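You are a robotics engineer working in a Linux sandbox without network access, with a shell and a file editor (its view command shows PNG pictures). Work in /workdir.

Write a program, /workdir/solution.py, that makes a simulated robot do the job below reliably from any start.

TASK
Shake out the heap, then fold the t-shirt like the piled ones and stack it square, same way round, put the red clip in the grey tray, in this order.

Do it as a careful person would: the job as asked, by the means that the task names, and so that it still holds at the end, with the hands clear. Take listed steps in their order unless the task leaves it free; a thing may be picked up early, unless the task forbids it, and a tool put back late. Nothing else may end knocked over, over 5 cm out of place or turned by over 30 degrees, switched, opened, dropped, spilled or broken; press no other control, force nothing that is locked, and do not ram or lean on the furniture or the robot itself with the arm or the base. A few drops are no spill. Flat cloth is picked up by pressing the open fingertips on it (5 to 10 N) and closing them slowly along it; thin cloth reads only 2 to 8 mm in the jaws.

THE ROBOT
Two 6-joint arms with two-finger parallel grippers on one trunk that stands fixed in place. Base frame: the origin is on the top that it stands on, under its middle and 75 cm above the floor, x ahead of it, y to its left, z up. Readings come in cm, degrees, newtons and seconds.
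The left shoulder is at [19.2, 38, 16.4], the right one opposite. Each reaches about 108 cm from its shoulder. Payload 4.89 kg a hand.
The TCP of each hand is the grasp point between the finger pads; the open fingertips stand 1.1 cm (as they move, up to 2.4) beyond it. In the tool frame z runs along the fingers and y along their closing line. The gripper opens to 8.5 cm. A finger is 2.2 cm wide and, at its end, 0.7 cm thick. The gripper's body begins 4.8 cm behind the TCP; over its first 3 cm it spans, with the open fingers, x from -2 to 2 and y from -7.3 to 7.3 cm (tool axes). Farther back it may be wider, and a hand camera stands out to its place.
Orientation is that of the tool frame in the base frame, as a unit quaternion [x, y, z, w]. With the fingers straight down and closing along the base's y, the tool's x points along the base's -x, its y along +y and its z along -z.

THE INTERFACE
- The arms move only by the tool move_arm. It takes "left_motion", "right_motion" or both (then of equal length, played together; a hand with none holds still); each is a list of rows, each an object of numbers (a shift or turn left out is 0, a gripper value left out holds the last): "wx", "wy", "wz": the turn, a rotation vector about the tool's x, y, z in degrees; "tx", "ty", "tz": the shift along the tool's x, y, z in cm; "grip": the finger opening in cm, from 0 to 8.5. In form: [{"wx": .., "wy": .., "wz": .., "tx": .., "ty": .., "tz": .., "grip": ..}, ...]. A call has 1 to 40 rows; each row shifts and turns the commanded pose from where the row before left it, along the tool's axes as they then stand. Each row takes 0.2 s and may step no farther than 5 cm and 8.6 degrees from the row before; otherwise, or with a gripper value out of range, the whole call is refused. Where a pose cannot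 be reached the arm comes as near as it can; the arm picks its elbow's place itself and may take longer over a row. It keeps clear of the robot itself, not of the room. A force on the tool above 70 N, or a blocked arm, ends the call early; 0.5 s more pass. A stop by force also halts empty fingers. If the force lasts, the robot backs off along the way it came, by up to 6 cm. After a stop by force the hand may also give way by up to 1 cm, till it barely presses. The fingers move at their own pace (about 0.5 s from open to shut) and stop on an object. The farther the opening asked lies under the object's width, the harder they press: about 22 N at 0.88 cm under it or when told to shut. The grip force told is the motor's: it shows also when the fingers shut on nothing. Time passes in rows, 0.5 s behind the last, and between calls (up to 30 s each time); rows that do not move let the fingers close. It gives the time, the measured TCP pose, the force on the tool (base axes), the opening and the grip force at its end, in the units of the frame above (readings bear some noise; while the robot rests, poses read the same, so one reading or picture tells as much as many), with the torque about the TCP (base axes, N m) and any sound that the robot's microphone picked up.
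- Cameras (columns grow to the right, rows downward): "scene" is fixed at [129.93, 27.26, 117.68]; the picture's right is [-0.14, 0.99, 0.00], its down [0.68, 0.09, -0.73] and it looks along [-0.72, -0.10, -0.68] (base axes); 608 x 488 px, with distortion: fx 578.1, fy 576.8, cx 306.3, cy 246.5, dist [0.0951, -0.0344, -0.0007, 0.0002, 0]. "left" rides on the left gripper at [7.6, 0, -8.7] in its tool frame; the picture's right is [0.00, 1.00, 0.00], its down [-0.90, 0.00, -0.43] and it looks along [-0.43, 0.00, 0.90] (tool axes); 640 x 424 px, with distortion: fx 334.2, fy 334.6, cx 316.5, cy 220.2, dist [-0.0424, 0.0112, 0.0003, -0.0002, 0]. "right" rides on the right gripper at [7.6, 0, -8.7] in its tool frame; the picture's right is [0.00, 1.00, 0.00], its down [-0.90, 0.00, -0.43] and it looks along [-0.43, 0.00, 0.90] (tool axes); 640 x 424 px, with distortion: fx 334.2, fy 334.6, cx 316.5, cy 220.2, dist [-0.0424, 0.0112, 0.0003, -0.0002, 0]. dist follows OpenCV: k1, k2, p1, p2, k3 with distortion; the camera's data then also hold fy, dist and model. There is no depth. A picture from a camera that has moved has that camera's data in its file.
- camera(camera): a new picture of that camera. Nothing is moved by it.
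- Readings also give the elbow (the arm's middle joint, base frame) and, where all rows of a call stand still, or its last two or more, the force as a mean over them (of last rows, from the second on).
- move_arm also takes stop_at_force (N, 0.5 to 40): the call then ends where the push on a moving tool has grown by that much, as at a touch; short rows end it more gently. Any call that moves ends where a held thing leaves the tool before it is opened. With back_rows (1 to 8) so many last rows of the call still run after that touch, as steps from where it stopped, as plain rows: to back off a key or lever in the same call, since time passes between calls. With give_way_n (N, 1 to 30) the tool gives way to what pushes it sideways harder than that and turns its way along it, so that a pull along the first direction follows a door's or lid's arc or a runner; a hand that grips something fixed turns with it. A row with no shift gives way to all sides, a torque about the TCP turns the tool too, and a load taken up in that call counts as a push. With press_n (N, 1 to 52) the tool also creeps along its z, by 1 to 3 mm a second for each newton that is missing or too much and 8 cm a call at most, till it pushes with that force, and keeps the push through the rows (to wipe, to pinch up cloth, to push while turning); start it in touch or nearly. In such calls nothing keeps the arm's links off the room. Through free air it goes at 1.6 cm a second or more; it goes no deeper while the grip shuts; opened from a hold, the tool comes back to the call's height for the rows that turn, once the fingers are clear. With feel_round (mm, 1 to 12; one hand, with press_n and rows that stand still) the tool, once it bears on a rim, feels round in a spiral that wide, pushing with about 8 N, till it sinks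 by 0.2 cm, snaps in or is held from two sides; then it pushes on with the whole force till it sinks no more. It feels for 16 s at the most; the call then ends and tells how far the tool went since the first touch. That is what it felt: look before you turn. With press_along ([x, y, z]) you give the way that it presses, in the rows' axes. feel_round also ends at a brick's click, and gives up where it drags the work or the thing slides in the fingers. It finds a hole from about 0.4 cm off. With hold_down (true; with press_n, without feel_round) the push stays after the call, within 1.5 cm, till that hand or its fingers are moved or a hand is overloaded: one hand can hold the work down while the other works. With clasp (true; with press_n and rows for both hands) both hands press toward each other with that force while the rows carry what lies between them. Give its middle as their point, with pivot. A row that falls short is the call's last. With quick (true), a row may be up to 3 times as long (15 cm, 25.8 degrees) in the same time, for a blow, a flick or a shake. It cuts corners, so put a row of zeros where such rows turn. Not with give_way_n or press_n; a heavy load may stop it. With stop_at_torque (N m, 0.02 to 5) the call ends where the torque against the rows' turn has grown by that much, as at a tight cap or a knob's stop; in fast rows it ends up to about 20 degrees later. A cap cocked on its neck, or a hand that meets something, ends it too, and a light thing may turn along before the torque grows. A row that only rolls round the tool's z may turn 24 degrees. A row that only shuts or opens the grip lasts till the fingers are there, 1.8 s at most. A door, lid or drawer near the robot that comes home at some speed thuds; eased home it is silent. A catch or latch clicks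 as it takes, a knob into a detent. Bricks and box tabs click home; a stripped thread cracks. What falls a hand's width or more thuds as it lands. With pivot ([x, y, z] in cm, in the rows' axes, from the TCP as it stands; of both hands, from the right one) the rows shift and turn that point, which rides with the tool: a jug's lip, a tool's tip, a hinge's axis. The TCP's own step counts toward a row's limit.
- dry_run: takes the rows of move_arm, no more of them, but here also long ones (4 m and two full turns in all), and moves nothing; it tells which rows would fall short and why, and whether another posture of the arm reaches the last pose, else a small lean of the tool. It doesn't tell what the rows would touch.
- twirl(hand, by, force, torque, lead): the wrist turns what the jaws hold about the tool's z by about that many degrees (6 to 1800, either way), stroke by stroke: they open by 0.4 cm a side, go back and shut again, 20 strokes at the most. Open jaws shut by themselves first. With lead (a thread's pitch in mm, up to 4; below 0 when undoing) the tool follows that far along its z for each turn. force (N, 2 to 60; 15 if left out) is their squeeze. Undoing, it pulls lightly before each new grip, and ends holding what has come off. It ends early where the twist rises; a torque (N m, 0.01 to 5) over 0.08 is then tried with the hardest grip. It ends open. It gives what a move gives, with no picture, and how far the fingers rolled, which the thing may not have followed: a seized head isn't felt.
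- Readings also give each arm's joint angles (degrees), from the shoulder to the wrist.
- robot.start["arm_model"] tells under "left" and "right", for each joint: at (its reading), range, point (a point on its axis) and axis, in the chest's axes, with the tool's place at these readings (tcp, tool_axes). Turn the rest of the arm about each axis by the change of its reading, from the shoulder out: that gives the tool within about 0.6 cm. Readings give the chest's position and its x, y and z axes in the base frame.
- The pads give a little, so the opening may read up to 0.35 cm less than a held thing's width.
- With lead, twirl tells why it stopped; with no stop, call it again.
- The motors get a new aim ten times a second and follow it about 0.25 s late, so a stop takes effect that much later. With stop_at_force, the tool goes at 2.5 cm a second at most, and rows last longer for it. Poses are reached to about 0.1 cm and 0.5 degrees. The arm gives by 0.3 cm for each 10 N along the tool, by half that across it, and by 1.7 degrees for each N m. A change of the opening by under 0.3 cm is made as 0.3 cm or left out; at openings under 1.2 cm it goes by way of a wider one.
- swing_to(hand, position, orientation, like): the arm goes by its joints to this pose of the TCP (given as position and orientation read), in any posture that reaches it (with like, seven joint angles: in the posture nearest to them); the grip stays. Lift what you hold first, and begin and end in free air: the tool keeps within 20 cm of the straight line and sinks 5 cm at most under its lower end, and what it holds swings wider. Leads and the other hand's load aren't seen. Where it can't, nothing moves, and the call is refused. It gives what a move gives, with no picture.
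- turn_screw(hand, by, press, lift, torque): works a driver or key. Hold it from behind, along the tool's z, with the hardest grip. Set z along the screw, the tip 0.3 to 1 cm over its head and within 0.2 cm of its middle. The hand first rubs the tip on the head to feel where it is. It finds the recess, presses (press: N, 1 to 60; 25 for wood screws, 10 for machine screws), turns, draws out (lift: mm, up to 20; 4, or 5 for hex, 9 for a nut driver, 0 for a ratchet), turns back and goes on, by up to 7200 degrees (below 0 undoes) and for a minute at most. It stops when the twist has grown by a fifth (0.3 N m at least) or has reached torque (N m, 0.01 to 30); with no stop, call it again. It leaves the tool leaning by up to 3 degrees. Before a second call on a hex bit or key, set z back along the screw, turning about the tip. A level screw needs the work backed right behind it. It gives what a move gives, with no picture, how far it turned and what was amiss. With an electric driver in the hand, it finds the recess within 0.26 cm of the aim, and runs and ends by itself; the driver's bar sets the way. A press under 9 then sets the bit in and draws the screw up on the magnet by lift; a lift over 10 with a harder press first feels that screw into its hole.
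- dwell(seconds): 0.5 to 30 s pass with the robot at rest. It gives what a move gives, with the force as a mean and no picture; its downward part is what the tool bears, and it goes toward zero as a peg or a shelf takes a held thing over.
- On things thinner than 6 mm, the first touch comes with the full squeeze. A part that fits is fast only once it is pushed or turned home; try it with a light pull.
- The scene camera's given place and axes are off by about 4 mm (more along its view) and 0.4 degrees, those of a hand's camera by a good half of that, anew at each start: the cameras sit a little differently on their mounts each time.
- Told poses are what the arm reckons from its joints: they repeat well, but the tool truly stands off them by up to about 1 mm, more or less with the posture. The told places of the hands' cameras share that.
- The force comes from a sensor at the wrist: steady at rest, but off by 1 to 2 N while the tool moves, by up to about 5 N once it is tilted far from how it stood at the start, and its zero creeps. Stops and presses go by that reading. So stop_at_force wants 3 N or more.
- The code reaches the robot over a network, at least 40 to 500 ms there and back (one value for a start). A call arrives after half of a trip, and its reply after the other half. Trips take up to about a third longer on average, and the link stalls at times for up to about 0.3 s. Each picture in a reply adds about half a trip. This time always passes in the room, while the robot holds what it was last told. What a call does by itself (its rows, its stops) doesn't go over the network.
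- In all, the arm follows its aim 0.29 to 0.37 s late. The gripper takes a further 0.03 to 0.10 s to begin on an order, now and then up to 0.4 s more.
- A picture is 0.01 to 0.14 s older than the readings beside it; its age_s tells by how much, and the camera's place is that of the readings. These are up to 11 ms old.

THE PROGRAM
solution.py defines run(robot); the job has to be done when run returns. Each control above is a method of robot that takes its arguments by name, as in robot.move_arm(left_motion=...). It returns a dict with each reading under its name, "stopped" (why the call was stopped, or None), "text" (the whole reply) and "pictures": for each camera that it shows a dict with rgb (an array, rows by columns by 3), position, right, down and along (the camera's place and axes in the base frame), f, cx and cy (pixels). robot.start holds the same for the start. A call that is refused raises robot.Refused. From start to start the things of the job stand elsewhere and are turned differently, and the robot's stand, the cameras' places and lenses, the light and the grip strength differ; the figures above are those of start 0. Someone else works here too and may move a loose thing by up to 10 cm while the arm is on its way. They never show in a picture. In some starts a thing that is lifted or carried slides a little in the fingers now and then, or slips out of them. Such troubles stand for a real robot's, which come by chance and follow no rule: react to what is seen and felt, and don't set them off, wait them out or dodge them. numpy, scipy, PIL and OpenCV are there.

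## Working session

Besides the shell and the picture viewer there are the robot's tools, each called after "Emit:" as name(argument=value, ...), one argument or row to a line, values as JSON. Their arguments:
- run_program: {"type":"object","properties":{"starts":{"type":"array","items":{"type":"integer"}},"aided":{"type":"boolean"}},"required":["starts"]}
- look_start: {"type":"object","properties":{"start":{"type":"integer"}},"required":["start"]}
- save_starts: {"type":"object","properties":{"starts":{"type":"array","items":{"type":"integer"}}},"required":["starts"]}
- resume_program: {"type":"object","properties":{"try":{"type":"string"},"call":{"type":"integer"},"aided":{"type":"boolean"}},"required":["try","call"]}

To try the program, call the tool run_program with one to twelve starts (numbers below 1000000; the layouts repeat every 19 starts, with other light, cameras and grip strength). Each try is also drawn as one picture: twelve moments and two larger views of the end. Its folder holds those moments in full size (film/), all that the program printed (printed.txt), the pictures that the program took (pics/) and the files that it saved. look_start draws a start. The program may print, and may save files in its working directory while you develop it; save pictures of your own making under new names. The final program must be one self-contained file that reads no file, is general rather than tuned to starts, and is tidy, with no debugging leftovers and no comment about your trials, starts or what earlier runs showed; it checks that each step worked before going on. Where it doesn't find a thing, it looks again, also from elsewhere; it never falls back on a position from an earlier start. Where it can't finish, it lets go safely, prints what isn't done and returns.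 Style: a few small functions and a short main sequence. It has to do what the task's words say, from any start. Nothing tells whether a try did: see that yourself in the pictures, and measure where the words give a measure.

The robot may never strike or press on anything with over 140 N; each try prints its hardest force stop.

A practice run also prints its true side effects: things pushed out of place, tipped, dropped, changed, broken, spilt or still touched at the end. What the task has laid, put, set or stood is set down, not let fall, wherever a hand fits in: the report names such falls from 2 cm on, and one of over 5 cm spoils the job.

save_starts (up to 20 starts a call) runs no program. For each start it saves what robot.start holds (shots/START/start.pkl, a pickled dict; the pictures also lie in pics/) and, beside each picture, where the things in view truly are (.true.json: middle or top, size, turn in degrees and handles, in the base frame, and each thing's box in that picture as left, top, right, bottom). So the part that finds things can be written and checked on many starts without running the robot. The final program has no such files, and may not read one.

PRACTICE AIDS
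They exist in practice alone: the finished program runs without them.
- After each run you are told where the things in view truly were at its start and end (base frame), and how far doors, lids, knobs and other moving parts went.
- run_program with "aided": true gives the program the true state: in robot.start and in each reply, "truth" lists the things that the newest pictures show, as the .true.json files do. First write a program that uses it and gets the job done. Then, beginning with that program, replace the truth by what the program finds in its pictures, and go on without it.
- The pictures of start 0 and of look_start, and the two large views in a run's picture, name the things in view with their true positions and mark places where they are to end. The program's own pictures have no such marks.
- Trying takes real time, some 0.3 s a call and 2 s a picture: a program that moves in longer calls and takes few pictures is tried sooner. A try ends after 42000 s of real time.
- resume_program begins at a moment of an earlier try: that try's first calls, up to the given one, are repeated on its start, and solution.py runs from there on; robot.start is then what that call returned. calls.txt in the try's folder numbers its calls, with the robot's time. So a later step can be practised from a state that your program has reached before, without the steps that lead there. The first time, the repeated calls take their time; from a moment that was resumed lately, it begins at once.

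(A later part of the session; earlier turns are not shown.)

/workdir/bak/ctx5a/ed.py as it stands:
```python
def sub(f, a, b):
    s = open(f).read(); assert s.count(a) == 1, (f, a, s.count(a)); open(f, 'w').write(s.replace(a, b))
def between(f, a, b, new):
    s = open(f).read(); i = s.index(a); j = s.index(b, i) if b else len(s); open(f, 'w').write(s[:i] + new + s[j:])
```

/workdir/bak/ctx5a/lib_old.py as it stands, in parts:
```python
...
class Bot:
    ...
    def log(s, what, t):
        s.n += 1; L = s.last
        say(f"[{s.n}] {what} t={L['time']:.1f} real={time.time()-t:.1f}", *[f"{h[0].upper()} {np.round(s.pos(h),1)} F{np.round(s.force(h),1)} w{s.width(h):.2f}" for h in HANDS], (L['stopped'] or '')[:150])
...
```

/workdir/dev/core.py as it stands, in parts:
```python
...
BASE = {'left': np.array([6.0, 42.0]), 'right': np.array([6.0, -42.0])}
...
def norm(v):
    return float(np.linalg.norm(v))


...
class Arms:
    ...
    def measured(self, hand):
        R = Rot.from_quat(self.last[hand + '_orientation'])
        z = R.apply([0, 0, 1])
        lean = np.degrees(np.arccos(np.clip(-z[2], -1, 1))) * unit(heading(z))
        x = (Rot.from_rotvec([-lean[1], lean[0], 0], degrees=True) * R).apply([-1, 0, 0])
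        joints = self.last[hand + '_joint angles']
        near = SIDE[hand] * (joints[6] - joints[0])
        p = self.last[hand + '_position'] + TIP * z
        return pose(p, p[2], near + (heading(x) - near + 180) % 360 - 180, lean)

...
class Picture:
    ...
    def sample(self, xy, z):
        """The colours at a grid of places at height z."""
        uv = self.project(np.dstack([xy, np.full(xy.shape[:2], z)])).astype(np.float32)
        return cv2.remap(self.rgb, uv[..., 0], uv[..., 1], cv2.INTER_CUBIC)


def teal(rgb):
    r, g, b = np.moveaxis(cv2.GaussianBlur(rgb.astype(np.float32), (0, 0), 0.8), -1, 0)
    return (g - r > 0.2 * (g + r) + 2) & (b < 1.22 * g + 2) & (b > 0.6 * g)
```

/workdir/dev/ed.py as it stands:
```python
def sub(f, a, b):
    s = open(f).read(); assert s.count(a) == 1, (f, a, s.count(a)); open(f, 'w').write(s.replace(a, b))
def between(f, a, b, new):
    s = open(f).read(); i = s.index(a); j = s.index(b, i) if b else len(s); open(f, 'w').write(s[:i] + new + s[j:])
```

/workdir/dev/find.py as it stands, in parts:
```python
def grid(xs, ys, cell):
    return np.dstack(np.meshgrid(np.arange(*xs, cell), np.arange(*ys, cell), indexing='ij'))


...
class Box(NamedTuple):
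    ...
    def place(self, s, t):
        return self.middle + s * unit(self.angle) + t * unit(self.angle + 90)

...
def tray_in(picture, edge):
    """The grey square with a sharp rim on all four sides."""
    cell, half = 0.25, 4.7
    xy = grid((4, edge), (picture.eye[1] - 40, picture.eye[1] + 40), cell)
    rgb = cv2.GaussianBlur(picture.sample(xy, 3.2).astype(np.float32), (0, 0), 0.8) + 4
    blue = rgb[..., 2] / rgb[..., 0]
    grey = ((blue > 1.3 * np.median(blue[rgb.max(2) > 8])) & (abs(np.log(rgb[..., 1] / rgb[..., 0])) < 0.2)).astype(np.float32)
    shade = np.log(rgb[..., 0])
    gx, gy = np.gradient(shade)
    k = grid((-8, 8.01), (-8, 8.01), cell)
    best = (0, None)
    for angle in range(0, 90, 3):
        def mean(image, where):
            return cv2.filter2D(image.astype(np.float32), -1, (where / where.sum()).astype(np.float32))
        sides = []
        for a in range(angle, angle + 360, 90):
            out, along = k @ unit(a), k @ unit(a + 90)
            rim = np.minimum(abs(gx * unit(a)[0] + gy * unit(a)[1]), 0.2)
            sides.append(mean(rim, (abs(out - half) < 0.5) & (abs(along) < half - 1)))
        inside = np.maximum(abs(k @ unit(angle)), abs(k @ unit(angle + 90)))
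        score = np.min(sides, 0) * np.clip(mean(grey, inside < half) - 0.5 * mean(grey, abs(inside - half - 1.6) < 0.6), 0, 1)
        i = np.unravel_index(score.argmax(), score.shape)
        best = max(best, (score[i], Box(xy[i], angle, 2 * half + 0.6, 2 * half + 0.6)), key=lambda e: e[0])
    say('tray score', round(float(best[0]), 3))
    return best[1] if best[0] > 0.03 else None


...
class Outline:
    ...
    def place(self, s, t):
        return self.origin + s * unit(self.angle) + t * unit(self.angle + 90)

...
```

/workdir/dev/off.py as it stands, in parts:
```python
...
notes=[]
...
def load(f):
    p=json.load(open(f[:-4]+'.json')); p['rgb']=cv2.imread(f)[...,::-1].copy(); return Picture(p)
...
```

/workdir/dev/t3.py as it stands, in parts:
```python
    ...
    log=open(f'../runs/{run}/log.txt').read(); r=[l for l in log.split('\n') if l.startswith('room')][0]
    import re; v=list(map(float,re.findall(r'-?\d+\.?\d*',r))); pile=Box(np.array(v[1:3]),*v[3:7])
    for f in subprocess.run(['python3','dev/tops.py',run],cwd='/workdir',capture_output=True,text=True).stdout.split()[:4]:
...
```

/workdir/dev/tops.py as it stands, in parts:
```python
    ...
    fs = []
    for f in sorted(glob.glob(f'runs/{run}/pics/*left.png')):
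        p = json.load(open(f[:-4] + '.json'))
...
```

View /workdir/view/a.png

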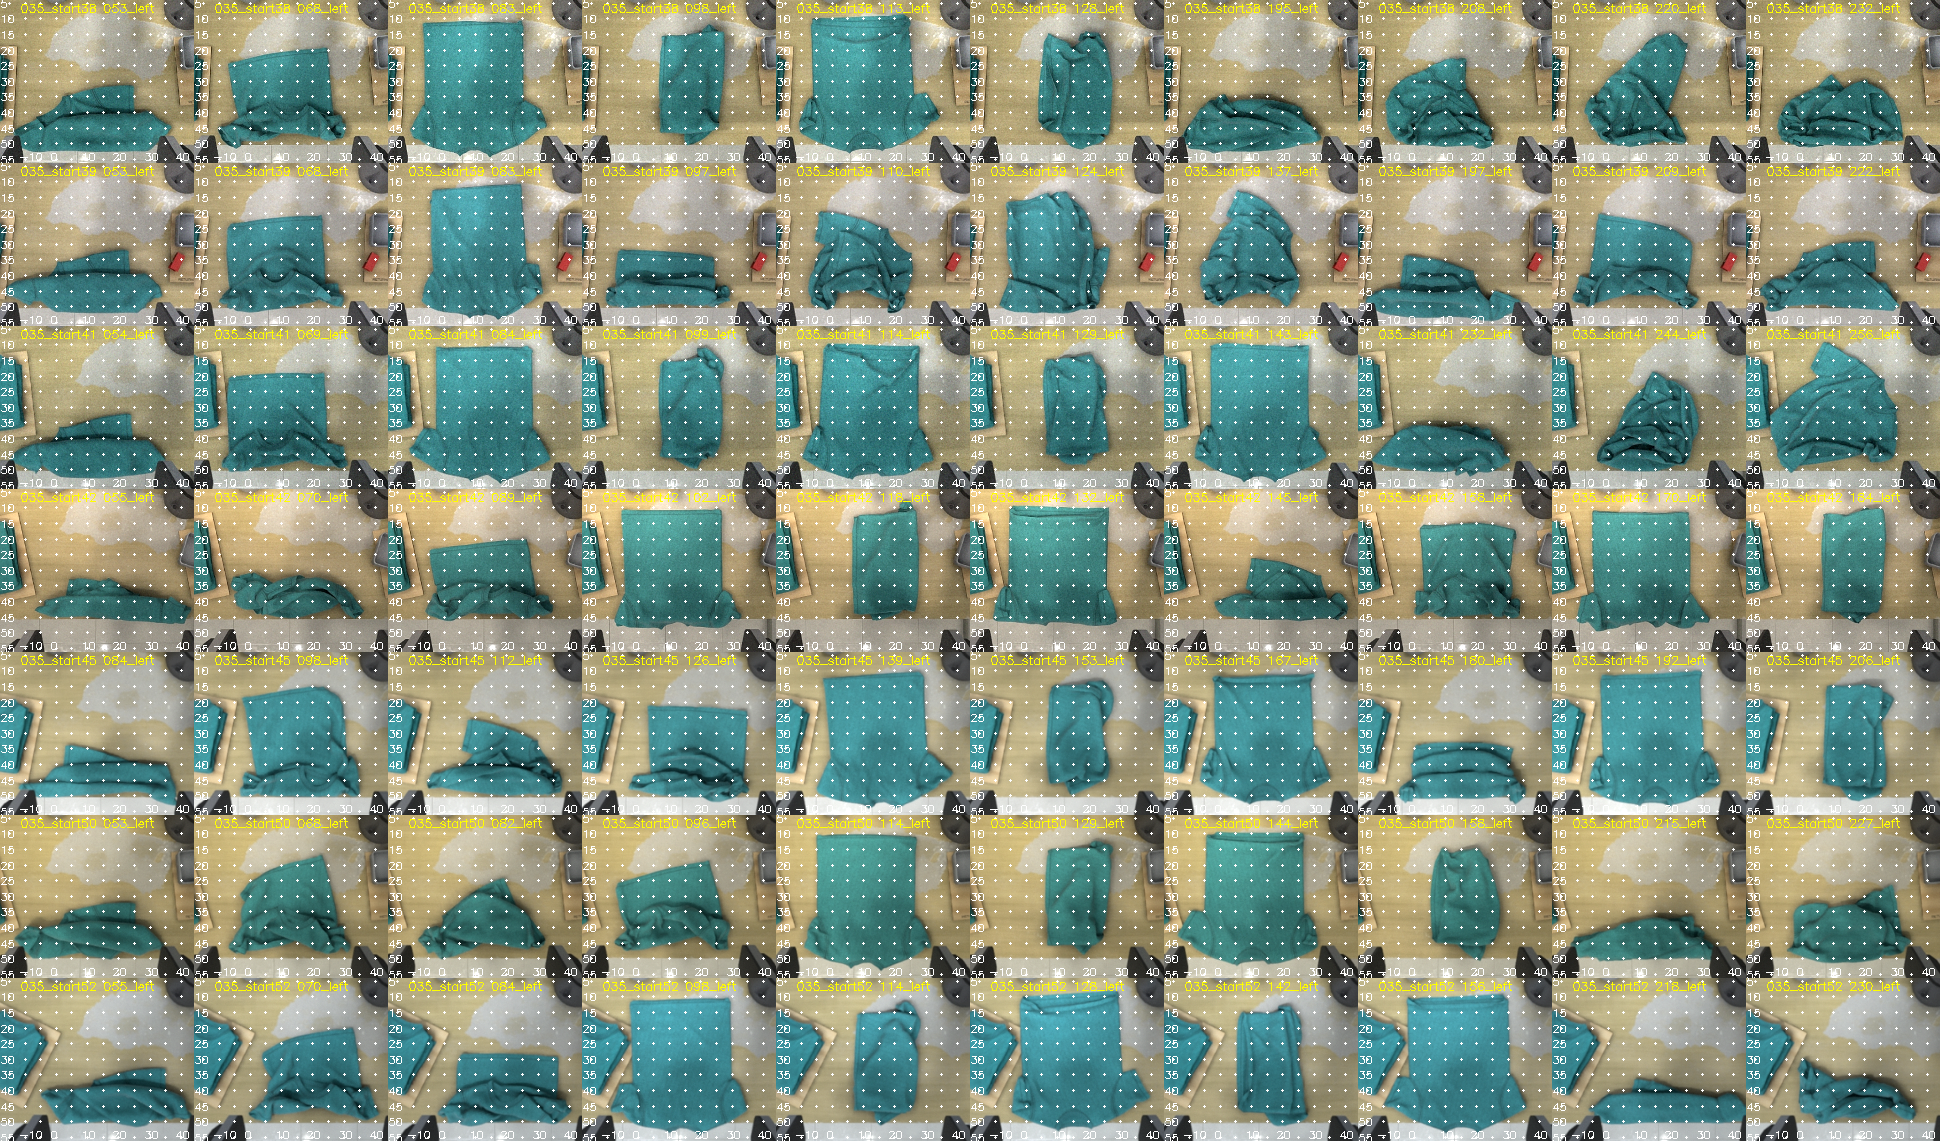

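```bash
cd /workdir; cat > dev/seq.py <<'E'
"""seq.py RUN...: one line per run: widths held at each lay, and what came of it"""
import sys, re
for run in sys.argv[1:]:
    out = []; w = None
    for l in open(f'/workdir/runs/{run}/log.txt'):
        m = re.findall(r'w(\d\.\d\d)', l)
        if len(m) == 2 and max(map(float, m)) < 1.5: w = m
        if 'look left' in l and w: out.append('/'.join(v[1:] if v[0] == '0' else v for v in w)); w = None
        if l.startswith('face'): out.append('FRONT' if 'True' in l else 'BACK')
        if l.startswith(('TROUBLE', 'trouble')): out.append('!' + l[8:28].strip() + '!')
        if l.startswith(('strip', 'bundle')): out.append(l.split()[0])
        if l.startswith('beyond'): out.append(l.strip())
        if l.startswith('tip'): out.append('t' + l.split()[-1][:2])
    print(run[4:], *out)
E
python3 dev/seq.py $(ls runs | grep ^035); python3 dev/orth.py 6 6 56 -14 36 0.16 0.5 runs/035_start38/pics/{083,098,113}_left.png runs/035_start41/pics/{099,114,143}_left.png runs/035_start52/pics/{114,128,156}_left.png runs/035_start42/pics/{118,132}_left.png runs/035_start45/pics/167_left.png
```

```text
start38 t23 .53/.19 t45 .15/.19 .28/.31 .28/.28 BACK .28/.37 .37/.31 FRONT .28/.37 !the hem did not stay! t37 t33 .19/.37 t37 t36 t39 .19/.28 .43/.25 .28/.28 .37/.40 !the hem did not come!
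start39 t26 .39/.23 t43 .21/.23 .28/.37 .39/.21 .28/.39 .23/.23 .16/.28 .32/.32 !the hem did not come! t24 .37/.23 t37 t35 .39/.16 t44 .21/.16 .37/.28 .37/.32 .28/.28 .37/.28 FRONT .37/.28 .37/.37 BACK .23/.28 strip .48/.39 bundle beyond [0.1 0.6 1.6 1.4] .69/.64
start40 t22 .51/.38 t39 .26/.38 .29/.26 .45/.29 .29/.32 !the hem did not come! t21 t24 .35/.19 t38 .26/.19 .35/.26 .26/.29 .29/.35 !the hem did not come!
start41 t24 .40/.24 t43 .16/.24 .24/.28 .24/.28 BACK .28/.28 .24/.28 FRONT .20/.28 .24/.32 BACK !an arm fell short! .20/.24 t34 t34 t34 .24/.16 t34 t34 .32/.20 t37 .20/.20 .36/.20 .24/.20 .28/.36 .28/.24 BACK .28/.32 strip .28/.20 bundle beyond [0.2 0.5 1.6 1.3] .68/.64 !a thing went out of!
start42 t20 .61/.23 t42 .23/.23 .36/.27 .32/.21 .32/.27 BACK .32/.27 .27/.32 .40/.17 .32/.27 .36/.40 FRONT .36/.36 .32/.40 .36/.36 .27/.32 .32/.32 BACK .36/.40 strip .40/.40 bundle beyond [-0.5  0.5  0.8  0.4] .71/.80
start45 t24 t21 .40/.52 t31 t29 t45 .20/.20 .28/.28 .32/.28 .40/.28 .32/.28 BACK .24/.28 .32/.36 .36/.40 .28/.32 FRONT .24/.32 !the hem did not stay! t37 t32 .24/.32 t34 t40 .24/.20 .28/.32 .32/.32 .32/.24 .28/.28 BACK !an arm fell short! .36/.24
start46 t23 .40/.28 t40 .24/.28 .32/.28 .24/.24 .28/.20 BACK .32/.24 .32/.28 .28/.28 .28/.32 .24/.24 .28/.24 !the hem did not come! t24 .32/.36 t38 .16/.36 .28/.28 .28/.20 !stopped in row 25 (l!
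start49 t22 .47/.29 t45 .23/.29 .23/.31 .23/.21 .29/.23 !the hem did not come! t27 .31/.29 t38 .16/.29 .21/.21 .21/.23 FRONT .29/.21 .36/.31 .39/.23 !an arm fell short!
start50 t23 .41/.19 t42 .16/.19 .24/.27 .19/.24 .27/.27 .24/.24 BACK .27/.32 .24/.27 FRONT .24/.32 !the hem did not stay! t41 t36 t34 .24/.19 t41 .35/.16 .24/.32 .27/.32 .27/.27 !the hem did not come! !a thing went out of! !a thing went out of! !a thing went out of! !a thing went out of!
start51 t25 .43/.20 t42 .16/.20 .32/.40 .29/.49 .23/.36 !the hem did not come! t31 t29 .20/.29 t32 t28 t34 .52/.20 t38 .20/.20 .40/.36 .32/.29 .20/.29 !the hem did not come! !a thing went out of! !a thing went out of! !an arm fell short! !an arm fell short!
start52 t24 .36/.24 t44 .21/.24 .27/.33 .21/.33 .27/.27 BACK .36/.27 .39/.36 FRONT .36/.36 .36/.36 BACK !an arm fell short! .36/.33 t23 .27/.36 t37 t44 .24/.21 .33/.24 .24/.33 .27/.33 !the hem did not come! !a thing went out of! !a thing went out of!
start54 t22 .44/.25 t43 .32/.25 .29/.29 .25/.25 .32/.25 !the hem did not come! t30 t30 .21/.25 t40 .21/.25 .25/.32 .25/.25 .25/.25 !the hem did not come!
```

View /workdir/view/a.png

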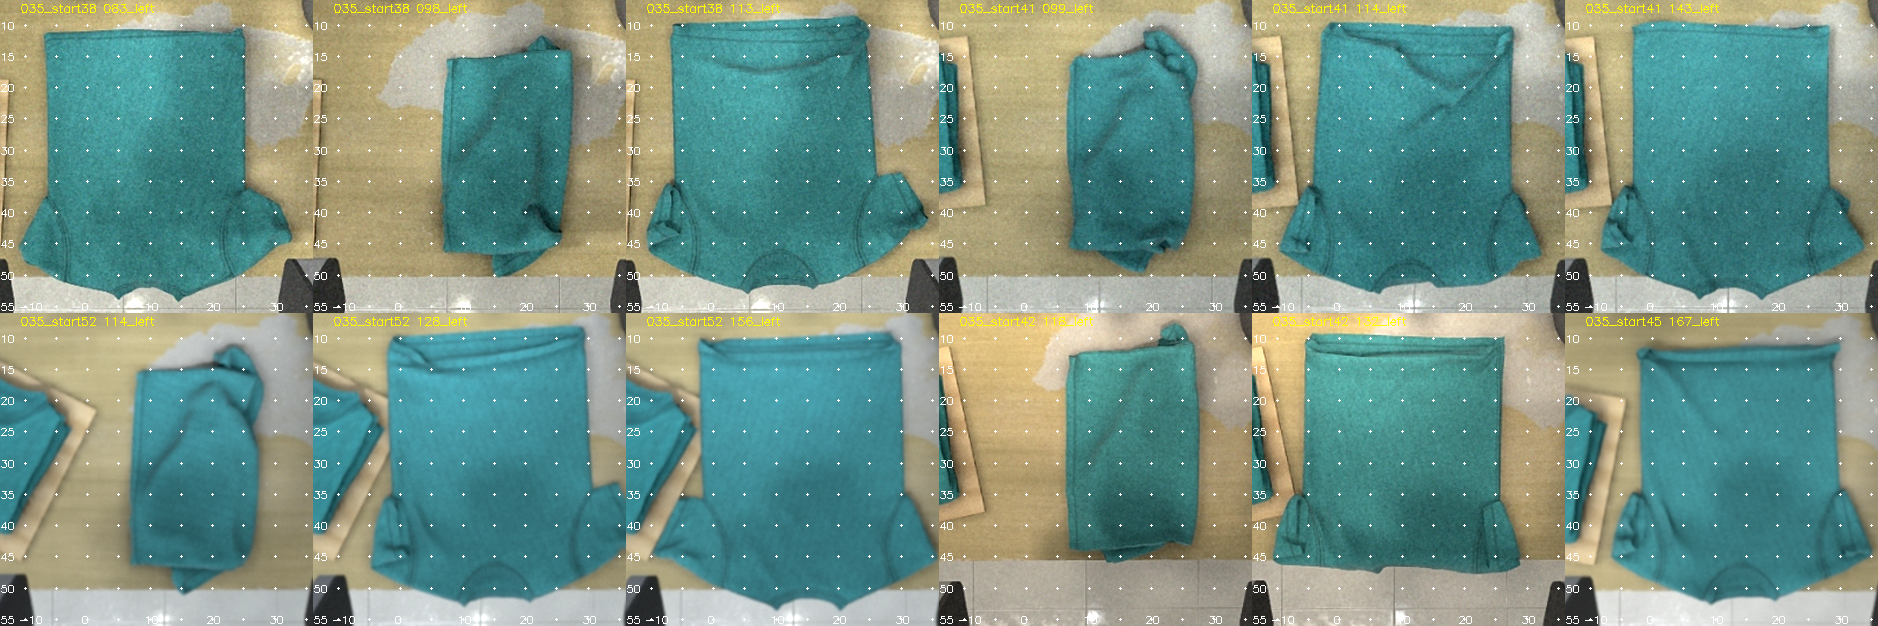

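```bash
cd /workdir; for s in 50 51; do echo == $s; awk '/clip and tray/{f=1} f' runs/035_start$s/log.txt | sed 's/Box(middle=array//g; s/\([0-9]\.[0-9]\)[0-9]*/\1/g' | cut -c1-150 | head -$((s==50?22:58)); done; ls runs/035_start50/pics | grep png | tail -22 | tr '\n' ' ';  ls runs/035_start51/pics | grep png | tail -22 | tr '\n' ' '
```

```text
== 50
clip and tray ([31.0, 48.6]), angle=81.8, length=6.0, width=2.8, top=0.0) ([20.7, 42.6 ]), angle=6, length=10.0, width=10.0, top=0.0)
[218] t=504 L31.1,49.8,11.5 F2 w4.2 
[219] look left [[[35,27,0],[48,25,0],[46,0,4],[15,11,0]],0.7]
[220] t=506 L31.8,49.6,6.8 F1 w4.2 
[221] t=508 L31.8,49.5,3.5 F2 w4.2 
[222] t=510 L31.8,49.5,3.5 F2 w2.5 
[223] t=511 L31.8,49.5,12.6 F1 w2.5 
clip ([31.7, 48.4]), angle=82.4, length=5.6, width=2.6, top=0.0) True 2.5 35.2
[224] t=515 L26.9,42.8,15.7 F-1 w2.5 
[225] look left [[[35,27,0],[48,25,0],[46,0,4],[15,11,0]],0.7]
tray score 0.0
trouble a thing went out of sight
[226] t=517 L26.9,42.8,16.1 F-0 w2.5 
[227] t=521 L31.6,12.1,6.6 F1 w2.5 R37.9,-22.0,24.5 F1 w4.9 
[228] t=523 L31.6,12.0,4.6 F3 w2.5 stopped in row 1 (left hand): the force on the tool changed by as much as was asked; the c
[229] t=525 L31.5,12.1,18.4 F0 w5.0 R37.8,-22.0,25.5 F-0 w4.9 
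[230] t=528 L38.0,26.0,27.5 F0 w5.0 
[231] t=530 L43.1,48.0,37.0 F-0 w8.5 R37.9,-22.0,24.5 F1 w4.9 
[232] look left [[[35,27,0],[48,25,0],[46,0,4],[15,11,0]],0.7]
tray score 0.0
[233] t=533 L41.1,27.9,50.9 F-0 w8.5 R37.9,-22.0,24.5 F1 w4.9 
[234] look left [[[35,27,0],[48,25,0],[46,0,4],[15,11,0]],0.7]
== 51
clip and tray ([38.3, 55.2]), angle=25.7, length=5.6, width=3.2, top=0.0) ([30.2, 43.7]), angle=87, length=10.0, width=10.0, top=0.0)
[185] t=376 L39.2,55.8,11.8 F-0 w4.1 
[186] look left [[[41,2,0],[46,4,0],[44,35,4],[16,17,0]],0.6]
[187] t=377 L39.2,55.7,7.0 F-1 w4.1 
[188] t=380 L39.2,55.7,3.7 F0 w4.1 
[189] t=382 L39.2,55.7,3.7 F0 w2.5 
[190] t=383 L39.1,55.7,12.7 F-0 w2.5 
clip ([38.3, 55.1]), angle=27.2, length=5.5, width=2.7, top=0.0) True 2.5 25.4
[191] t=384 L36.2,44.3,15.8 F-0 w2.5 
[192] look left [[[41,2,0],[46,4,0],[44,35,4],[16,17,0]],0.6]
tray score 0.0
trouble a thing went out of sight
[193] t=386 L36.2,44.3,16.4 F-1 w2.5 
[194] t=391 L32.6,19.3,6.4 F1 w2.5 R38.0,-21.9,24.6 F0 w4.9 
[195] t=392 L32.6,19.3,4.5 F1 w2.5 stopped in row 1 (left hand): the force on the tool changed by as much as was asked; the c
[196] t=394 L32.6,19.4,18.5 F0 w5.0 R38.0,-21.9,25.6 F-1 w4.9 
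[197] t=397 L38.1,26.0,27.5 F0 w5.0 
[198] t=399 L43.2,48.1,36.9 F-1 w8.5 R38.0,-21.9,24.6 F0 w4.9 
[199] look left [[[41,2,0],[46,4,0],[44,35,4],[16,17,1]],0.6]
tray score 0.0
[200] t=402 L41.1,28.1,50.9 F-1 w8.5 R38.0,-21.9,24.6 F0 w4.9 
[201] look left [[[41,2,0],[46,4,0],[44,35,4],[16,17,1]],0.6]
tray score 0.0
clip and tray ([32.6, 19.6]), angle=-90.0, length=5.3, width=2.3, top=0.0) ([30.5 , 43.7]), angle=87, length=10.0, width=10.0, top=0.0)
[202] t=407 L32.6,18.8,11.7 F0 w4.1 
[203] look left [[[41,2,0],[46,4,0],[44,35,4],[16,17,1]],0.6]
[204] t=409 L33.0,18.3,6.9 F1 w4.1 
[205] t=411 L33.0,18.3,3.6 F0 w4.1 
[206] t=412 L33.0,18.3,3.6 F1 w2.6 
[207] t=414 L32.9,18.3,12.6 F-0 w2.6 
clip ([32.9, 19.1]), angle=-90.0, length=5.6, width=2.6, top=0.0) True 2.6 22.3
[208] t=418 L36.3,44.2,15.7 F-1 w2.6 
[209] look left [[[34,23,0],[40,24,0],[44,46,0],[27,32,2]],0.2]
tray score 0.0
trouble a thing went out of sight
[210] t=419 L36.4,44.3,16.3 F-0 w2.6 
[211] t=424 L32.4,19.2,6.5 F0 w2.6 R38.0,-21.9,24.6 F0 w4.9 
[212] t=426 L32.4,19.2,4.3 F-0 w2.5 stopped in row 1 (left hand): the force on the tool changed by as much as was asked; the c
[213] t=428 L32.4,19.2,18.6 F-0 w5.0 R38.0,-21.9,25.6 F-0 w4.9 
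[214] t=430 L38.0,25.9,27.6 F0 w5.0 
[215] t=433 L43.2,47.9,37.1 F0 w8.5 R38.0,-21.9,24.6 F-0 w4.9 
[216] look left [[[34,23,0],[40,24,0],[44,46,0],[26,31,1]],0.3]
tray score 0.0
[217] t=436 L41.1,27.8,51.0 F0 w8.5 R38.0,-21.9,24.6 F-0 w4.9 
[218] look left [[[34,23,0],[40,24,0],[44,46,0],[26,31,1]],0.3]
tray score 0.0
clip and tray ([31.9, 19.1]), angle=-78.6, length=5.4, width=2.6, top=0.0) ([ 9.5 , 41.9]), angle=3, length=10.0, width=10.0, top=0.0)
[219] t=440 L32.3,17.5,11.7 F0 w4.2 
[220] look left [[[34,23,0],[40,24,0],[44,46,0],[26,31,1]],0.3]
[221] t=442 L32.5,17.0,6.9 F0 w4.2 
[222] t=444 L32.5,17.0,3.6 F1 w4.2 
[223] t=446 L32.5,17.0,3.6 F1 w2.5 
[224] t=447 L32.5,17.0,12.6 F0 w2.5 
clip ([32.2, 18.5]), angle=-80.5, length=5.6, width=2.6, top=0.0) True 2.5 25.3
[225] t=451 L17.7,40.4,15.8 F-3 w2.6  left hand n: row 18 (row 18: the arm would meet the robot's body; short by 1.3 cm and 4.0 degrees)
trouble an arm fell short
[226] t=452 L17.7,40.4,15.9 F-3 w2.6 
[227] t=457 L31.1,19.4,5.8 F0 w2.5 R38.0,-21.9,24.6 F-0 w4.9 
215_left.png 227_left.png 239_left.png 251_left.png 257_left.png 259_left.png 261_left.png 267_left.png 275_left.png 277_left.png 279_left.png 286_left.png 293_left.png 295_left.png 297_left.png 304_left.png 311_left.png 313_left.png 315_left.png 322_left.png 329_left.png 331_left.png 175_left.png 188_left.png 200_left.png 213_left.png 218_left.png 220_left.png 222_left.png 229_left.png 236_left.png 239_left.png 241_left.png 247_left.png 255_left.png 257_left.png 259_left.png 272_left.png 274_left.png 277_left.png 287_left.png 289_left.png 292_left.png 294_left.png 
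```

```bash
cd /workdir; cat dev/mont.py; for s in 41 50 51 52 38 39 42 45; do grep 'tray score' runs/035_start$s/log.txt | awk '{printf "%s ", $3}'; echo; done; python3 dev/mont.py 4 0.7 runs/035_start50/pics/{257,259,267}_left.png runs/035_start51/pics/{218,220,229,239,257}_left.png
```

```text
import sys, glob, cv2, numpy as np, os
# usage: mont.py out cols width files...
out, cols, w = sys.argv[1], int(sys.argv[2]), int(sys.argv[3])
ims = []
for f in sys.argv[4:]:
    im = cv2.imread(f); s = w / im.shape[1]
    im = cv2.resize(im, None, fx=s, fy=s, interpolation=cv2.INTER_AREA if s < 1 else cv2.INTER_CUBIC)[:, :w]
    g = float(os.environ.get('GAIN', 1)); im = np.clip(im * g, 0, 255).astype(np.uint8)
    lab = os.path.basename(f)[:-4]
    if os.environ.get('DIRS'): lab = f.split('/')[1].split('_', 1)[-1] + ' ' + lab
    cv2.putText(im, lab, (3, 14), 0, 0.45, (0, 255, 255), 1); ims.append(im)
h = max(i.shape[0] for i in ims)
ims = [cv2.copyMakeBorder(i, 0, h - i.shape[0], 0, w - i.shape[1], 0) for i in ims]
while len(ims) % cols: ims.append(ims[0] * 0)
cv2.imwrite('/workdir/view/' + out + '.png', np.vstack([np.hstack(ims[i:i + cols]) for i in range(0, len(ims), cols)]))
0.08 0.059 0.047 0.073 0.045 0.003 0.059 0.067 0.052 0.058 
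0.057 0.001 0.054 0.003 0.001 0.056 0.004 0.001 0.056 0.004 0.001 0.056 0.003 0.001 0.053 
0.045 0.002 0.054 0.002 0.003 0.057 0.02 0.029 0.032 0.025 0.033 0.028 0.029 0.022 0.053 
0.052 0.063 0.065 0.058 0.068 0.045 
0.082 0.002 0.08 0.057 0.001 0.069 
0.078 0.083 0.052 0.073 
0.068 0.09 0.05 0.071 
0.051 0.001 0.044 0.054 0.001 0.036 Traceback (most recent call last):
  File "/workdir/dev/mont.py", line 3, in <module>
    out, cols, w = sys.argv[1], int(sys.argv[2]), int(sys.argv[3])
                                ~~~^^^^^^^^^^^^^
ValueError: invalid literal for int() with base 10: '0.7'
```

View /workdir/view/a.png

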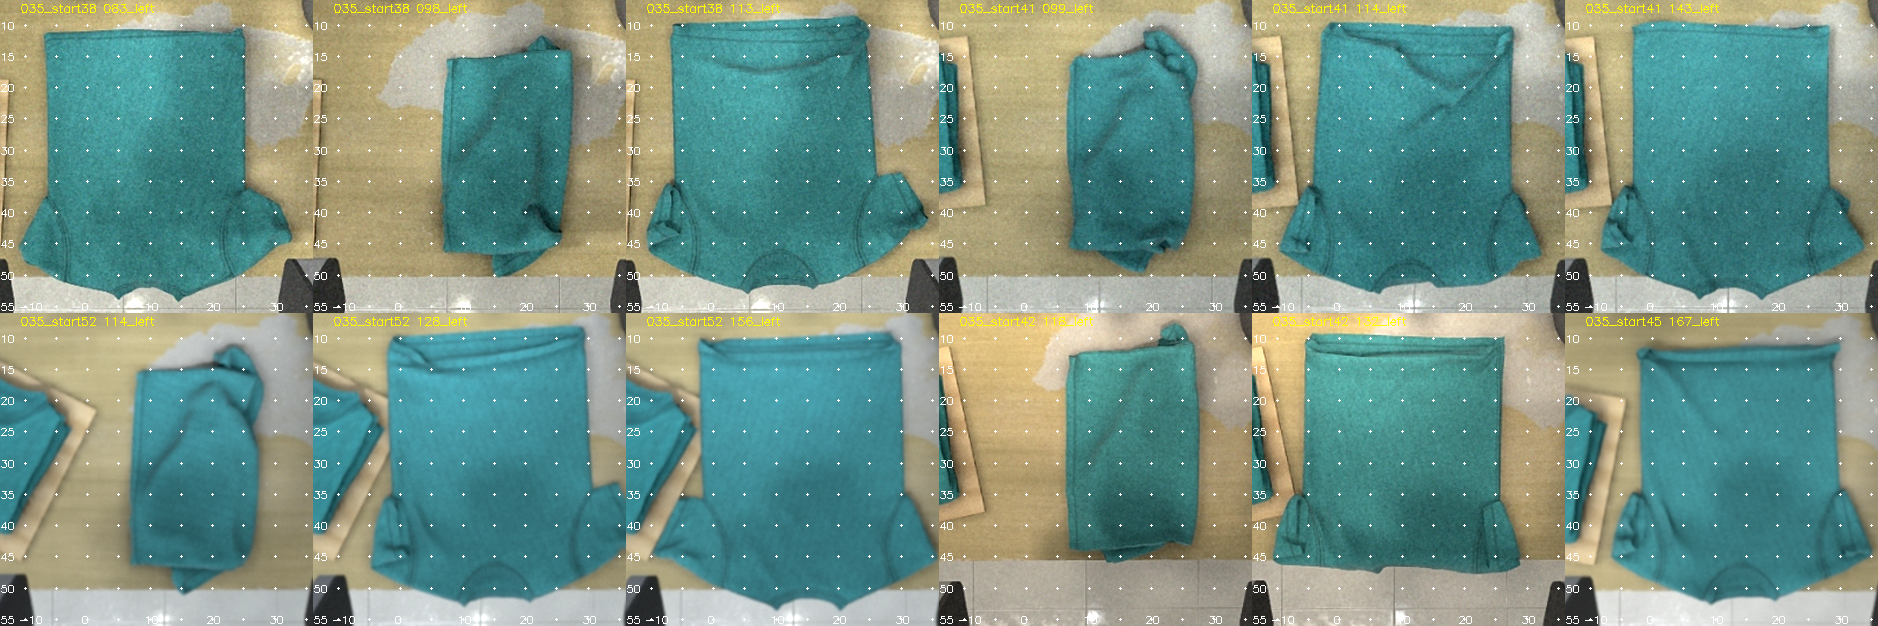

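```bash
cd /workdir; DIRS=1 python3 dev/mont.py a 4 440 runs/035_start50/pics/{257,259,267}_left.png runs/035_start51/pics/{218,220,229,239,257}_left.png
```

```text
(no output)
```

View /workdir/view/a.png

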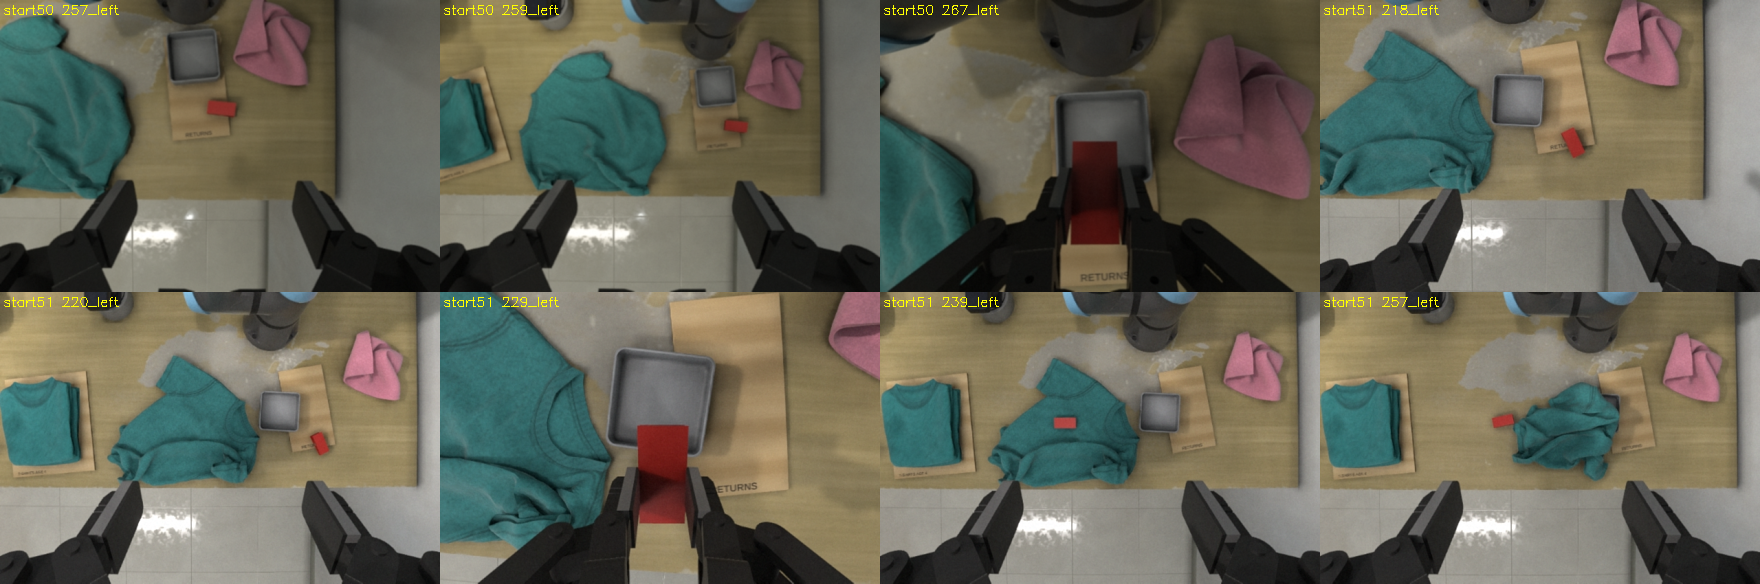

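```bash
cd /workdir/dev; cat > /tmp/e.py <<'E'
exec(open('ed.py').read())
sub('find.py', "    grey = ((blue > 1.3 * np.median(blue[rgb.max(2) > 8])) & (abs(np.log(rgb[..., 1] / rgb[..., 0])) < 0.2)).astype(np.float32)",
"    plain = (abs(np.log(rgb[..., 1] / rgb[..., 0])) < 0.2) & (rgb.max(2) > 20) & (np.linalg.norm(xy - BASE['left'], axis=2) > 9)\n    grey = (plain & (blue > 1.3 * np.percentile(blue[plain], 25))).astype(np.float32)")
E
python3 /tmp/e.py; cat > t4.py <<'E'
exec(open('sim.py').read())
import re
for run in sorted(glob.glob('../runs/035_*')):
    out=[]
    for f in sorted(glob.glob(run+'/pics/*left.png'))[1:]:
        j=json.load(open(f[:-4]+'.json'))
        if j['position'][1]>27 and j['along'][2]<-0.5 and len(out)<7 and (not out or int(f[-12:-9])>150):
            notes.clear(); b=tray_in(load(f),45 if '42' in run else 50); out.append(f[-12:-9]+':'+notes[0][11:]+(str(b.middle.round().astype(int).tolist()).replace(' ','') if b else ''))
    print(run[-2:],*out)
E
python3 t4.py; cat > t5.py <<'E'
exec(open('sim.py').read())
import re
tiles=[]; data=[]
for run in sorted(glob.glob('../runs/03[35]_*')):
    faces=[l for l in open(run+'/log.txt') if l.startswith('face')]
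    fs=[f for f in sorted(glob.glob(run+'/pics/*left.png')) if (lambda j:j['position'][0]>58 and j['position'][2]<28)(json.load(open(f[:-4]+'.json')))]
    for l,f in zip(faces,fs):
        v=list(map(float,re.findall(r'-?\d+\.?\d*',l))); B=Box(np.array(v[:2]),v[2],0,0); st=grid((28,48),(-12,12),0.1)
        im=load(f).sample(B.place(st[...,:1],st[...,1:]),0.3).astype(float); im=np.clip(im*170/np.median(im[:60,:,1]),0,255).astype(np.uint8)[...,::-1].copy()
        cv2.putText(im,f[8:11]+f[17:19]+' '+l.split()[1],(2,12),0,0.45,(0,255,255),1); tiles.append(('True' in l,im)); data.append((f,'True' in l,v))
import pickle; pickle.dump(data,open('faces.pkl','wb'))
tiles=[t for _,t in sorted(tiles,key=lambda e:e[0])]
while len(tiles)%7: tiles.append(tiles[0]*0)
cv2.imwrite('../view/a.png',np.vstack([np.hstack(tiles[i:i+7]) for i in range(0,len(tiles),7)]))
E
python3 t5.py
```

```text
38 003:0.081[21,44] 237:0.087[21,44] 239:0.076[21,44] 242:0.085[21,44] 248:0.053[21,44] 253:0.069[21,44] 256:0.066[21,44]
39 003:0.078[26,43] 322:0.078[26,43] 324:0.071[27,43] 330:0.049[26,43] 336:0.069[26,43]
40 003:0.067[25,46] 190:0.078[26,46] 193:0.069[25,46] 195:0.088[27,47] 201:0.046[41,41] 207:0.064[25,46] 209:0.061[25,46]
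41 004:0.08[26,52] 161:0.074[26,52] 329:0.057[26,52] 331:0.022 337:0.045[28,53] 339:0.07[26,52] 341:0.043[28,52]
42 004:0.066[25,44] 284:0.086[25,45] 286:0.056[26,45] 292:0.048[25,45] 298:0.069[25,45]
45 004:0.051[29,50] 211:0.044[29,50] 328:0.06[29,50] 330:0.043[28,50] 332:0.083[29,50] 338:0.049[29,50] 343:0.041[29,50]
46 004:0.061[30,50] 182:0.062[30,50] 248:0.068[30,50] 250:0.063[30,50] 252:0.132[29,50] 258:0.06[30,50] 264:0.05[30,50]
49 003:0.074[26,48] 211:0.089[26,48] 213:0.073[26,48] 215:0.073[28,48] 222:0.064[26,47] 227:0.076[26,48] 230:0.074[25,48]
50 003:0.056[20,43] 163:0.054[20,43] 257:0.063[21,43] 259:0.071[50,2] 261:0.084[21,43] 267:0.054[19,43] 275:0.064[21,43]
51 003:0.043[30,44] 218:0.068[30,45] 220:0.048[30,44] 222:0.047[32,45] 229:0.042[48,37] 236:0.065[30,45] 239:0.051[30,44]
52 004:0.052[25,55] 174:0.062[25,54] 260:0.063[25,54] 262:0.06[27,54] 264:0.067[26,54] 269:0.064[25,54] 271:0.058[27,54]
54 003:0.044[27,44] 206:0.083[27,44] 208:0.044[27,44] 210:0.099[27,44] 217:0.059[27,44] 222:0.07[27,44] 224:0.035[27,44]/workdir/dev/t5.py:9: RuntimeWarning: divide by zero encountered in divide
  im=load(f).sample(B.place(st[...,:1],st[...,1:]),0.3).astype(float); im=np.clip(im*170/np.median(im[:60,:,1]),0,255).astype(np.uint8)[...,::-1].copy()
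/workdir/dev/t5.py:9: RuntimeWarning: invalid value encountered in divide
  im=load(f).sample(B.place(st[...,:1],st[...,1:]),0.3).astype(float); im=np.clip(im*170/np.median(im[:60,:,1]),0,255).astype(np.uint8)[...,::-1].copy()
/workdir/dev/t5.py:9: RuntimeWarning: invalid value encountered in cast
  im=load(f).sample(B.place(st[...,:1],st[...,1:]),0.3).astype(float); im=np.clip(im*170/np.median(im[:60,:,1]),0,255).astype(np.uint8)[...,::-1].copy()
```

View /workdir/view/a.png

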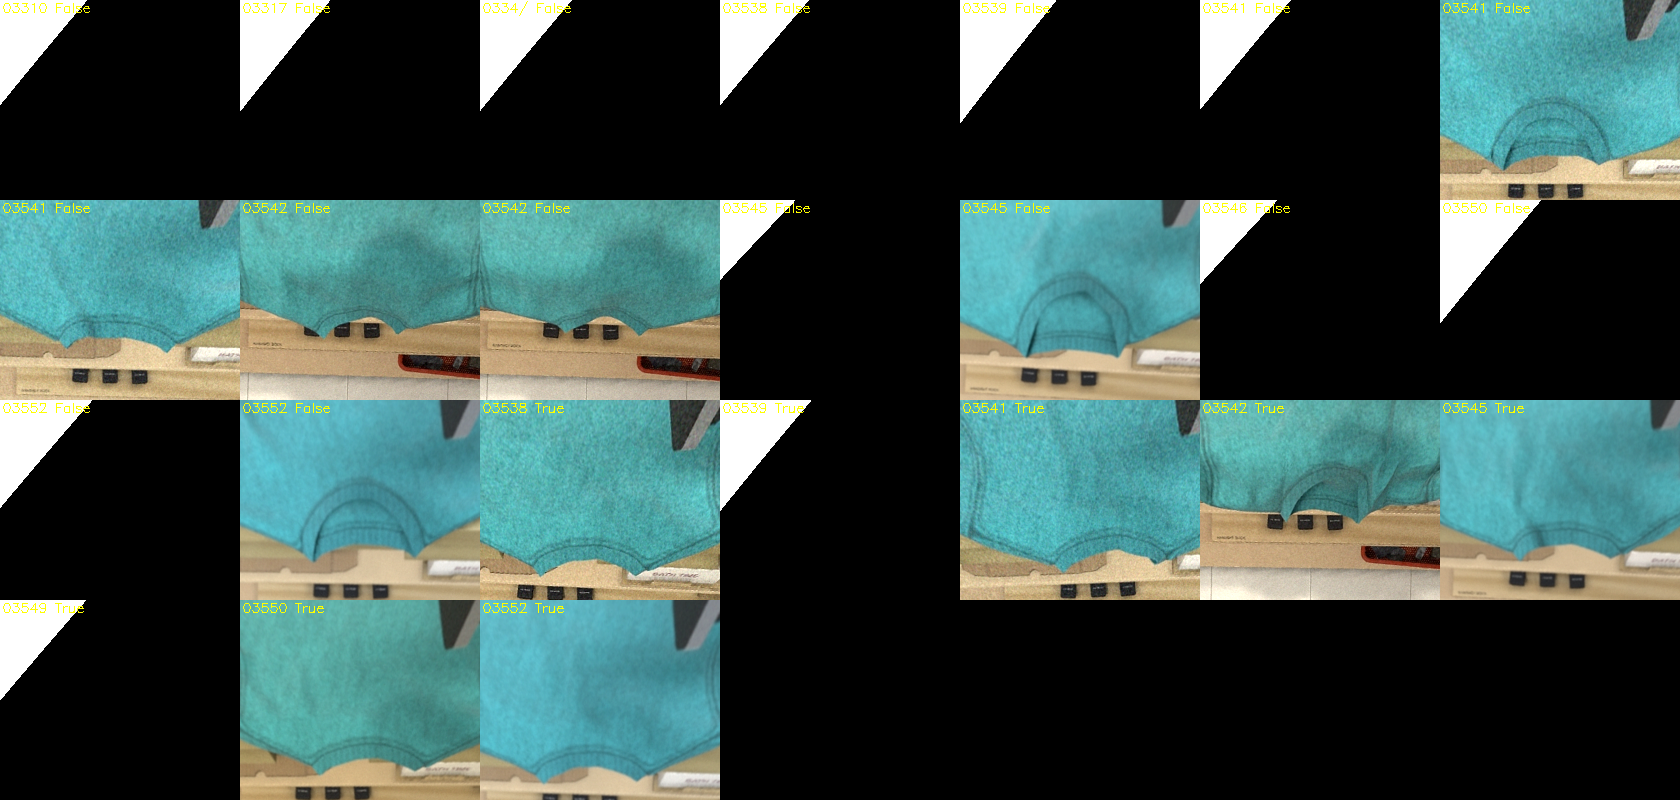

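```bash
cd /workdir/dev; cat > /tmp/e.py <<'E'
exec(open('ed.py').read())
sub('find.py', "    plain = (abs(np.log(rgb[..., 1] / rgb[..., 0])) < 0.2) & (rgb.max(2) > 20) & (np.linalg.norm(xy - BASE['left'], axis=2) > 9)\n    grey = (plain & (blue > 1.3 * np.percentile(blue[plain], 25))).astype(np.float32)",
"    plain = (abs(np.log(rgb[..., 1] / rgb[..., 0])) < 0.2) & (rgb[..., 0] > 0.33 * np.percentile(rgb[..., 0], 90))\n    grey = plain & (blue > 1.3 * np.percentile(blue[plain], 25))\n    possible = (xy[..., 0] < edge - half) & (np.linalg.norm(xy - BASE['left'], axis=2) > 11)")
sub('find.py', "score = np.min(sides, 0) * np.clip(", "score = possible * np.min(sides, 0) * np.clip(")
sub('t5.py', "sorted(glob.glob(run+'/pics/*left.png')) if", "sorted(glob.glob(run+'/pics/*left.png'))[1:] if")
sub('t4.py', "len(out)<7", "len(out)<9")
E
python3 /tmp/e.py; python3 t4.py; python3 t5.py; cat > t6.py <<'E'
exec(open('sim.py').read())
import pickle
def score(picture, shirt):
    st = grid((29, 44), (-10, 10), 0.1)
    rgb = picture.sample(shirt.place(st[..., :1], st[..., 1:]), 0.3)
    cloth = cv2.erode(teal(rgb).astype(np.uint8), np.ones((13, 13))) > 0
    shade = np.log(rgb[..., 1] + 4.0)
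    line = cv2.GaussianBlur(shade, (0, 0), 5) - cv2.GaussianBlur(shade, (0, 0), 1.5)
    line = np.where(cloth, np.clip(line, -0.05, 0.05), 0).astype(np.float32)
    k = grid((-8, 8.01), (-8, 8.01), 0.1); best=(0,)
    for a,b in ((4.5,5),(5,5),(5.5,5.5),(6,5.5),(6.5,6),(5.5,6),(4.5,5.5)):
        r = np.hypot(k[..., 0] / a, k[..., 1] / b)
        m=[]
        for sign in (1,-1):
            arc = (abs(r - 1) < 0.035) & (k[..., 0] < -0.35 * a) & (sign*k[...,1]>0)
            m.append(cv2.filter2D(line, -1, (arc / arc.sum()).astype(np.float32), borderType=cv2.BORDER_CONSTANT))
        s=np.minimum(*m)[:,80:120]; i=np.unravel_index(s.argmax(),s.shape); best=max(best,(float(s[i]),a,b,round(29+i[0]/10-a,1),round(i[1]/10-2,1)))
    return best
for f,front,v in sorted(pickle.load(open('faces.pkl','rb')),key=lambda e:e[1]):
    b=score(load(f),Box(np.array(v[:2]),v[2],0,0)); print(f[8:19],front,round(b[0]*1000),*b[1:])
E
python3 t6.py
```

```text
38 003:0.079[21,44] 237:0.073[21,45] 239:0.074[21,44] 242:0.08[21,44] 248:0.049[21,44] 253:0.04[21,45] 256:0.062[21,44]
39 003:0.078[26,43] 322:0.067[26,43] 324:0.067[27,43] 330:0.047[26,43] 336:0.046[26,43]
40 003:0.066[25,46] 190:0.074[26,47] 193:0.069[25,46] 195:0.088[27,47] 201:0.04[25,46] 207:0.056[25,46] 209:0.06[25,46]
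41 004:0.079[26,52] 161:0.073[26,52] 329:0.056[26,52] 331:0.017 337:0.044[26,53] 339:0.068[26,52] 341:0.043[27,53] 343:0.0 351:0.056[26,52]
42 004:0.066[25,44] 284:0.082[25,45] 286:0.055[26,45] 292:0.047[25,45] 298:0.067[25,45]
45 004:0.049[29,50] 211:0.042[29,50] 328:0.06[29,50] 330:0.042[28,50] 332:0.081[29,50] 338:0.047[29,50] 343:0.041[29,50] 345:0.033[28,51]
46 004:0.06[30,50] 182:0.062[30,50] 248:0.066[30,50] 250:0.063[30,50] 252:0.13[29,50] 258:0.058[30,50] 264:0.045[30,50] 266:0.046[30,50]
49 003:0.073[26,48] 211:0.084[26,48] 213:0.073[26,48] 215:0.068[28,48] 222:0.062[26,47] 227:0.066[26,48] 230:0.071[25,48]
50 003:0.054[21,43] 163:0.051[20,43] 257:0.058[21,44] 259:0.049[21,43] 261:0.076[21,43] 267:0.05[19,43] 275:0.059[21,44] 277:0.051[20,43] 286:0.048[19,43]
51 003:0.042[30,44] 218:0.067[30,45] 220:0.047[30,44] 222:0.045[32,45] 229:0.042[30,44] 236:0.064[30,45] 239:0.05[30,44] 247:0.031[24,32] 255:0.023
52 004:0.05[25,55] 174:0.058[25,54] 260:0.062[25,54] 262:0.052[27,54] 264:0.057[26,54] 269:0.064[25,54] 271:0.05[27,54] 273:0.059[26,54] 279:0.059[25,54]
54 003:0.044[27,44] 206:0.075[27,44] 208:0.043[27,44] 210:0.098[27,44] 217:0.058[27,44] 222:0.055[27,44] 224:0.032[27,44]
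033_start10 False 0 6.5 6 22.5 -2.0
033_start17 False 0 6.5 6 22.5 -2.0
033_start4/ False 0 6.5 6 22.5 -2.0
035_start38 False 0 6.5 6 22.5 -2.0
035_start39 False 0 6.5 6 22.5 -2.0
035_start41 False 0 6.5 6 22.5 -2.0
035_start41 False 43 4.5 5.5 38.3 -0.9
035_start41 False 14 4.5 5.5 39.4 -1.3
035_start42 False 12 4.5 5.5 38.7 0.2
035_start42 False 7 4.5 5 35.7 -0.8
035_start45 False 0 6.5 6 22.5 -2.0
035_start45 False 40 4.5 5 35.8 -0.6
035_start46 False 0 6.5 6 22.5 -2.0
035_start50 False 0 6.5 6 22.5 -2.0
035_start52 False 0 6.5 6 22.5 -2.0
035_start52 False 40 5.5 5.5 36.3 0.1
035_start38 True 10 4.5 5 31.9 1.7
035_start39 True 0 6.5 6 22.5 -2.0
035_start41 True 10 5 5 35.3 -1.6
035_start42 True 12 5 5 34.5 1.0
035_start45 True 6 6 5.5 34.3 0.6
035_start49 True 0 6.5 6 22.5 -2.0
035_start50 True 6 4.5 5 32.0 0.6
035_start52 True 7 4.5 5.5 39.1 1.4/workdir/dev/t5.py:9: RuntimeWarning: divide by zero encountered in divide
  im=load(f).sample(B.place(st[...,:1],st[...,1:]),0.3).astype(float); im=np.clip(im*170/np.median(im[:60,:,1]),0,255).astype(np.uint8)[...,::-1].copy()
/workdir/dev/t5.py:9: RuntimeWarning: invalid value encountered in divide
  im=load(f).sample(B.place(st[...,:1],st[...,1:]),0.3).astype(float); im=np.clip(im*170/np.median(im[:60,:,1]),0,255).astype(np.uint8)[...,::-1].copy()
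/workdir/dev/t5.py:9: RuntimeWarning: invalid value encountered in cast
  im=load(f).sample(B.place(st[...,:1],st[...,1:]),0.3).astype(float); im=np.clip(im*170/np.median(im[:60,:,1]),0,255).astype(np.uint8)[...,::-1].copy()
```

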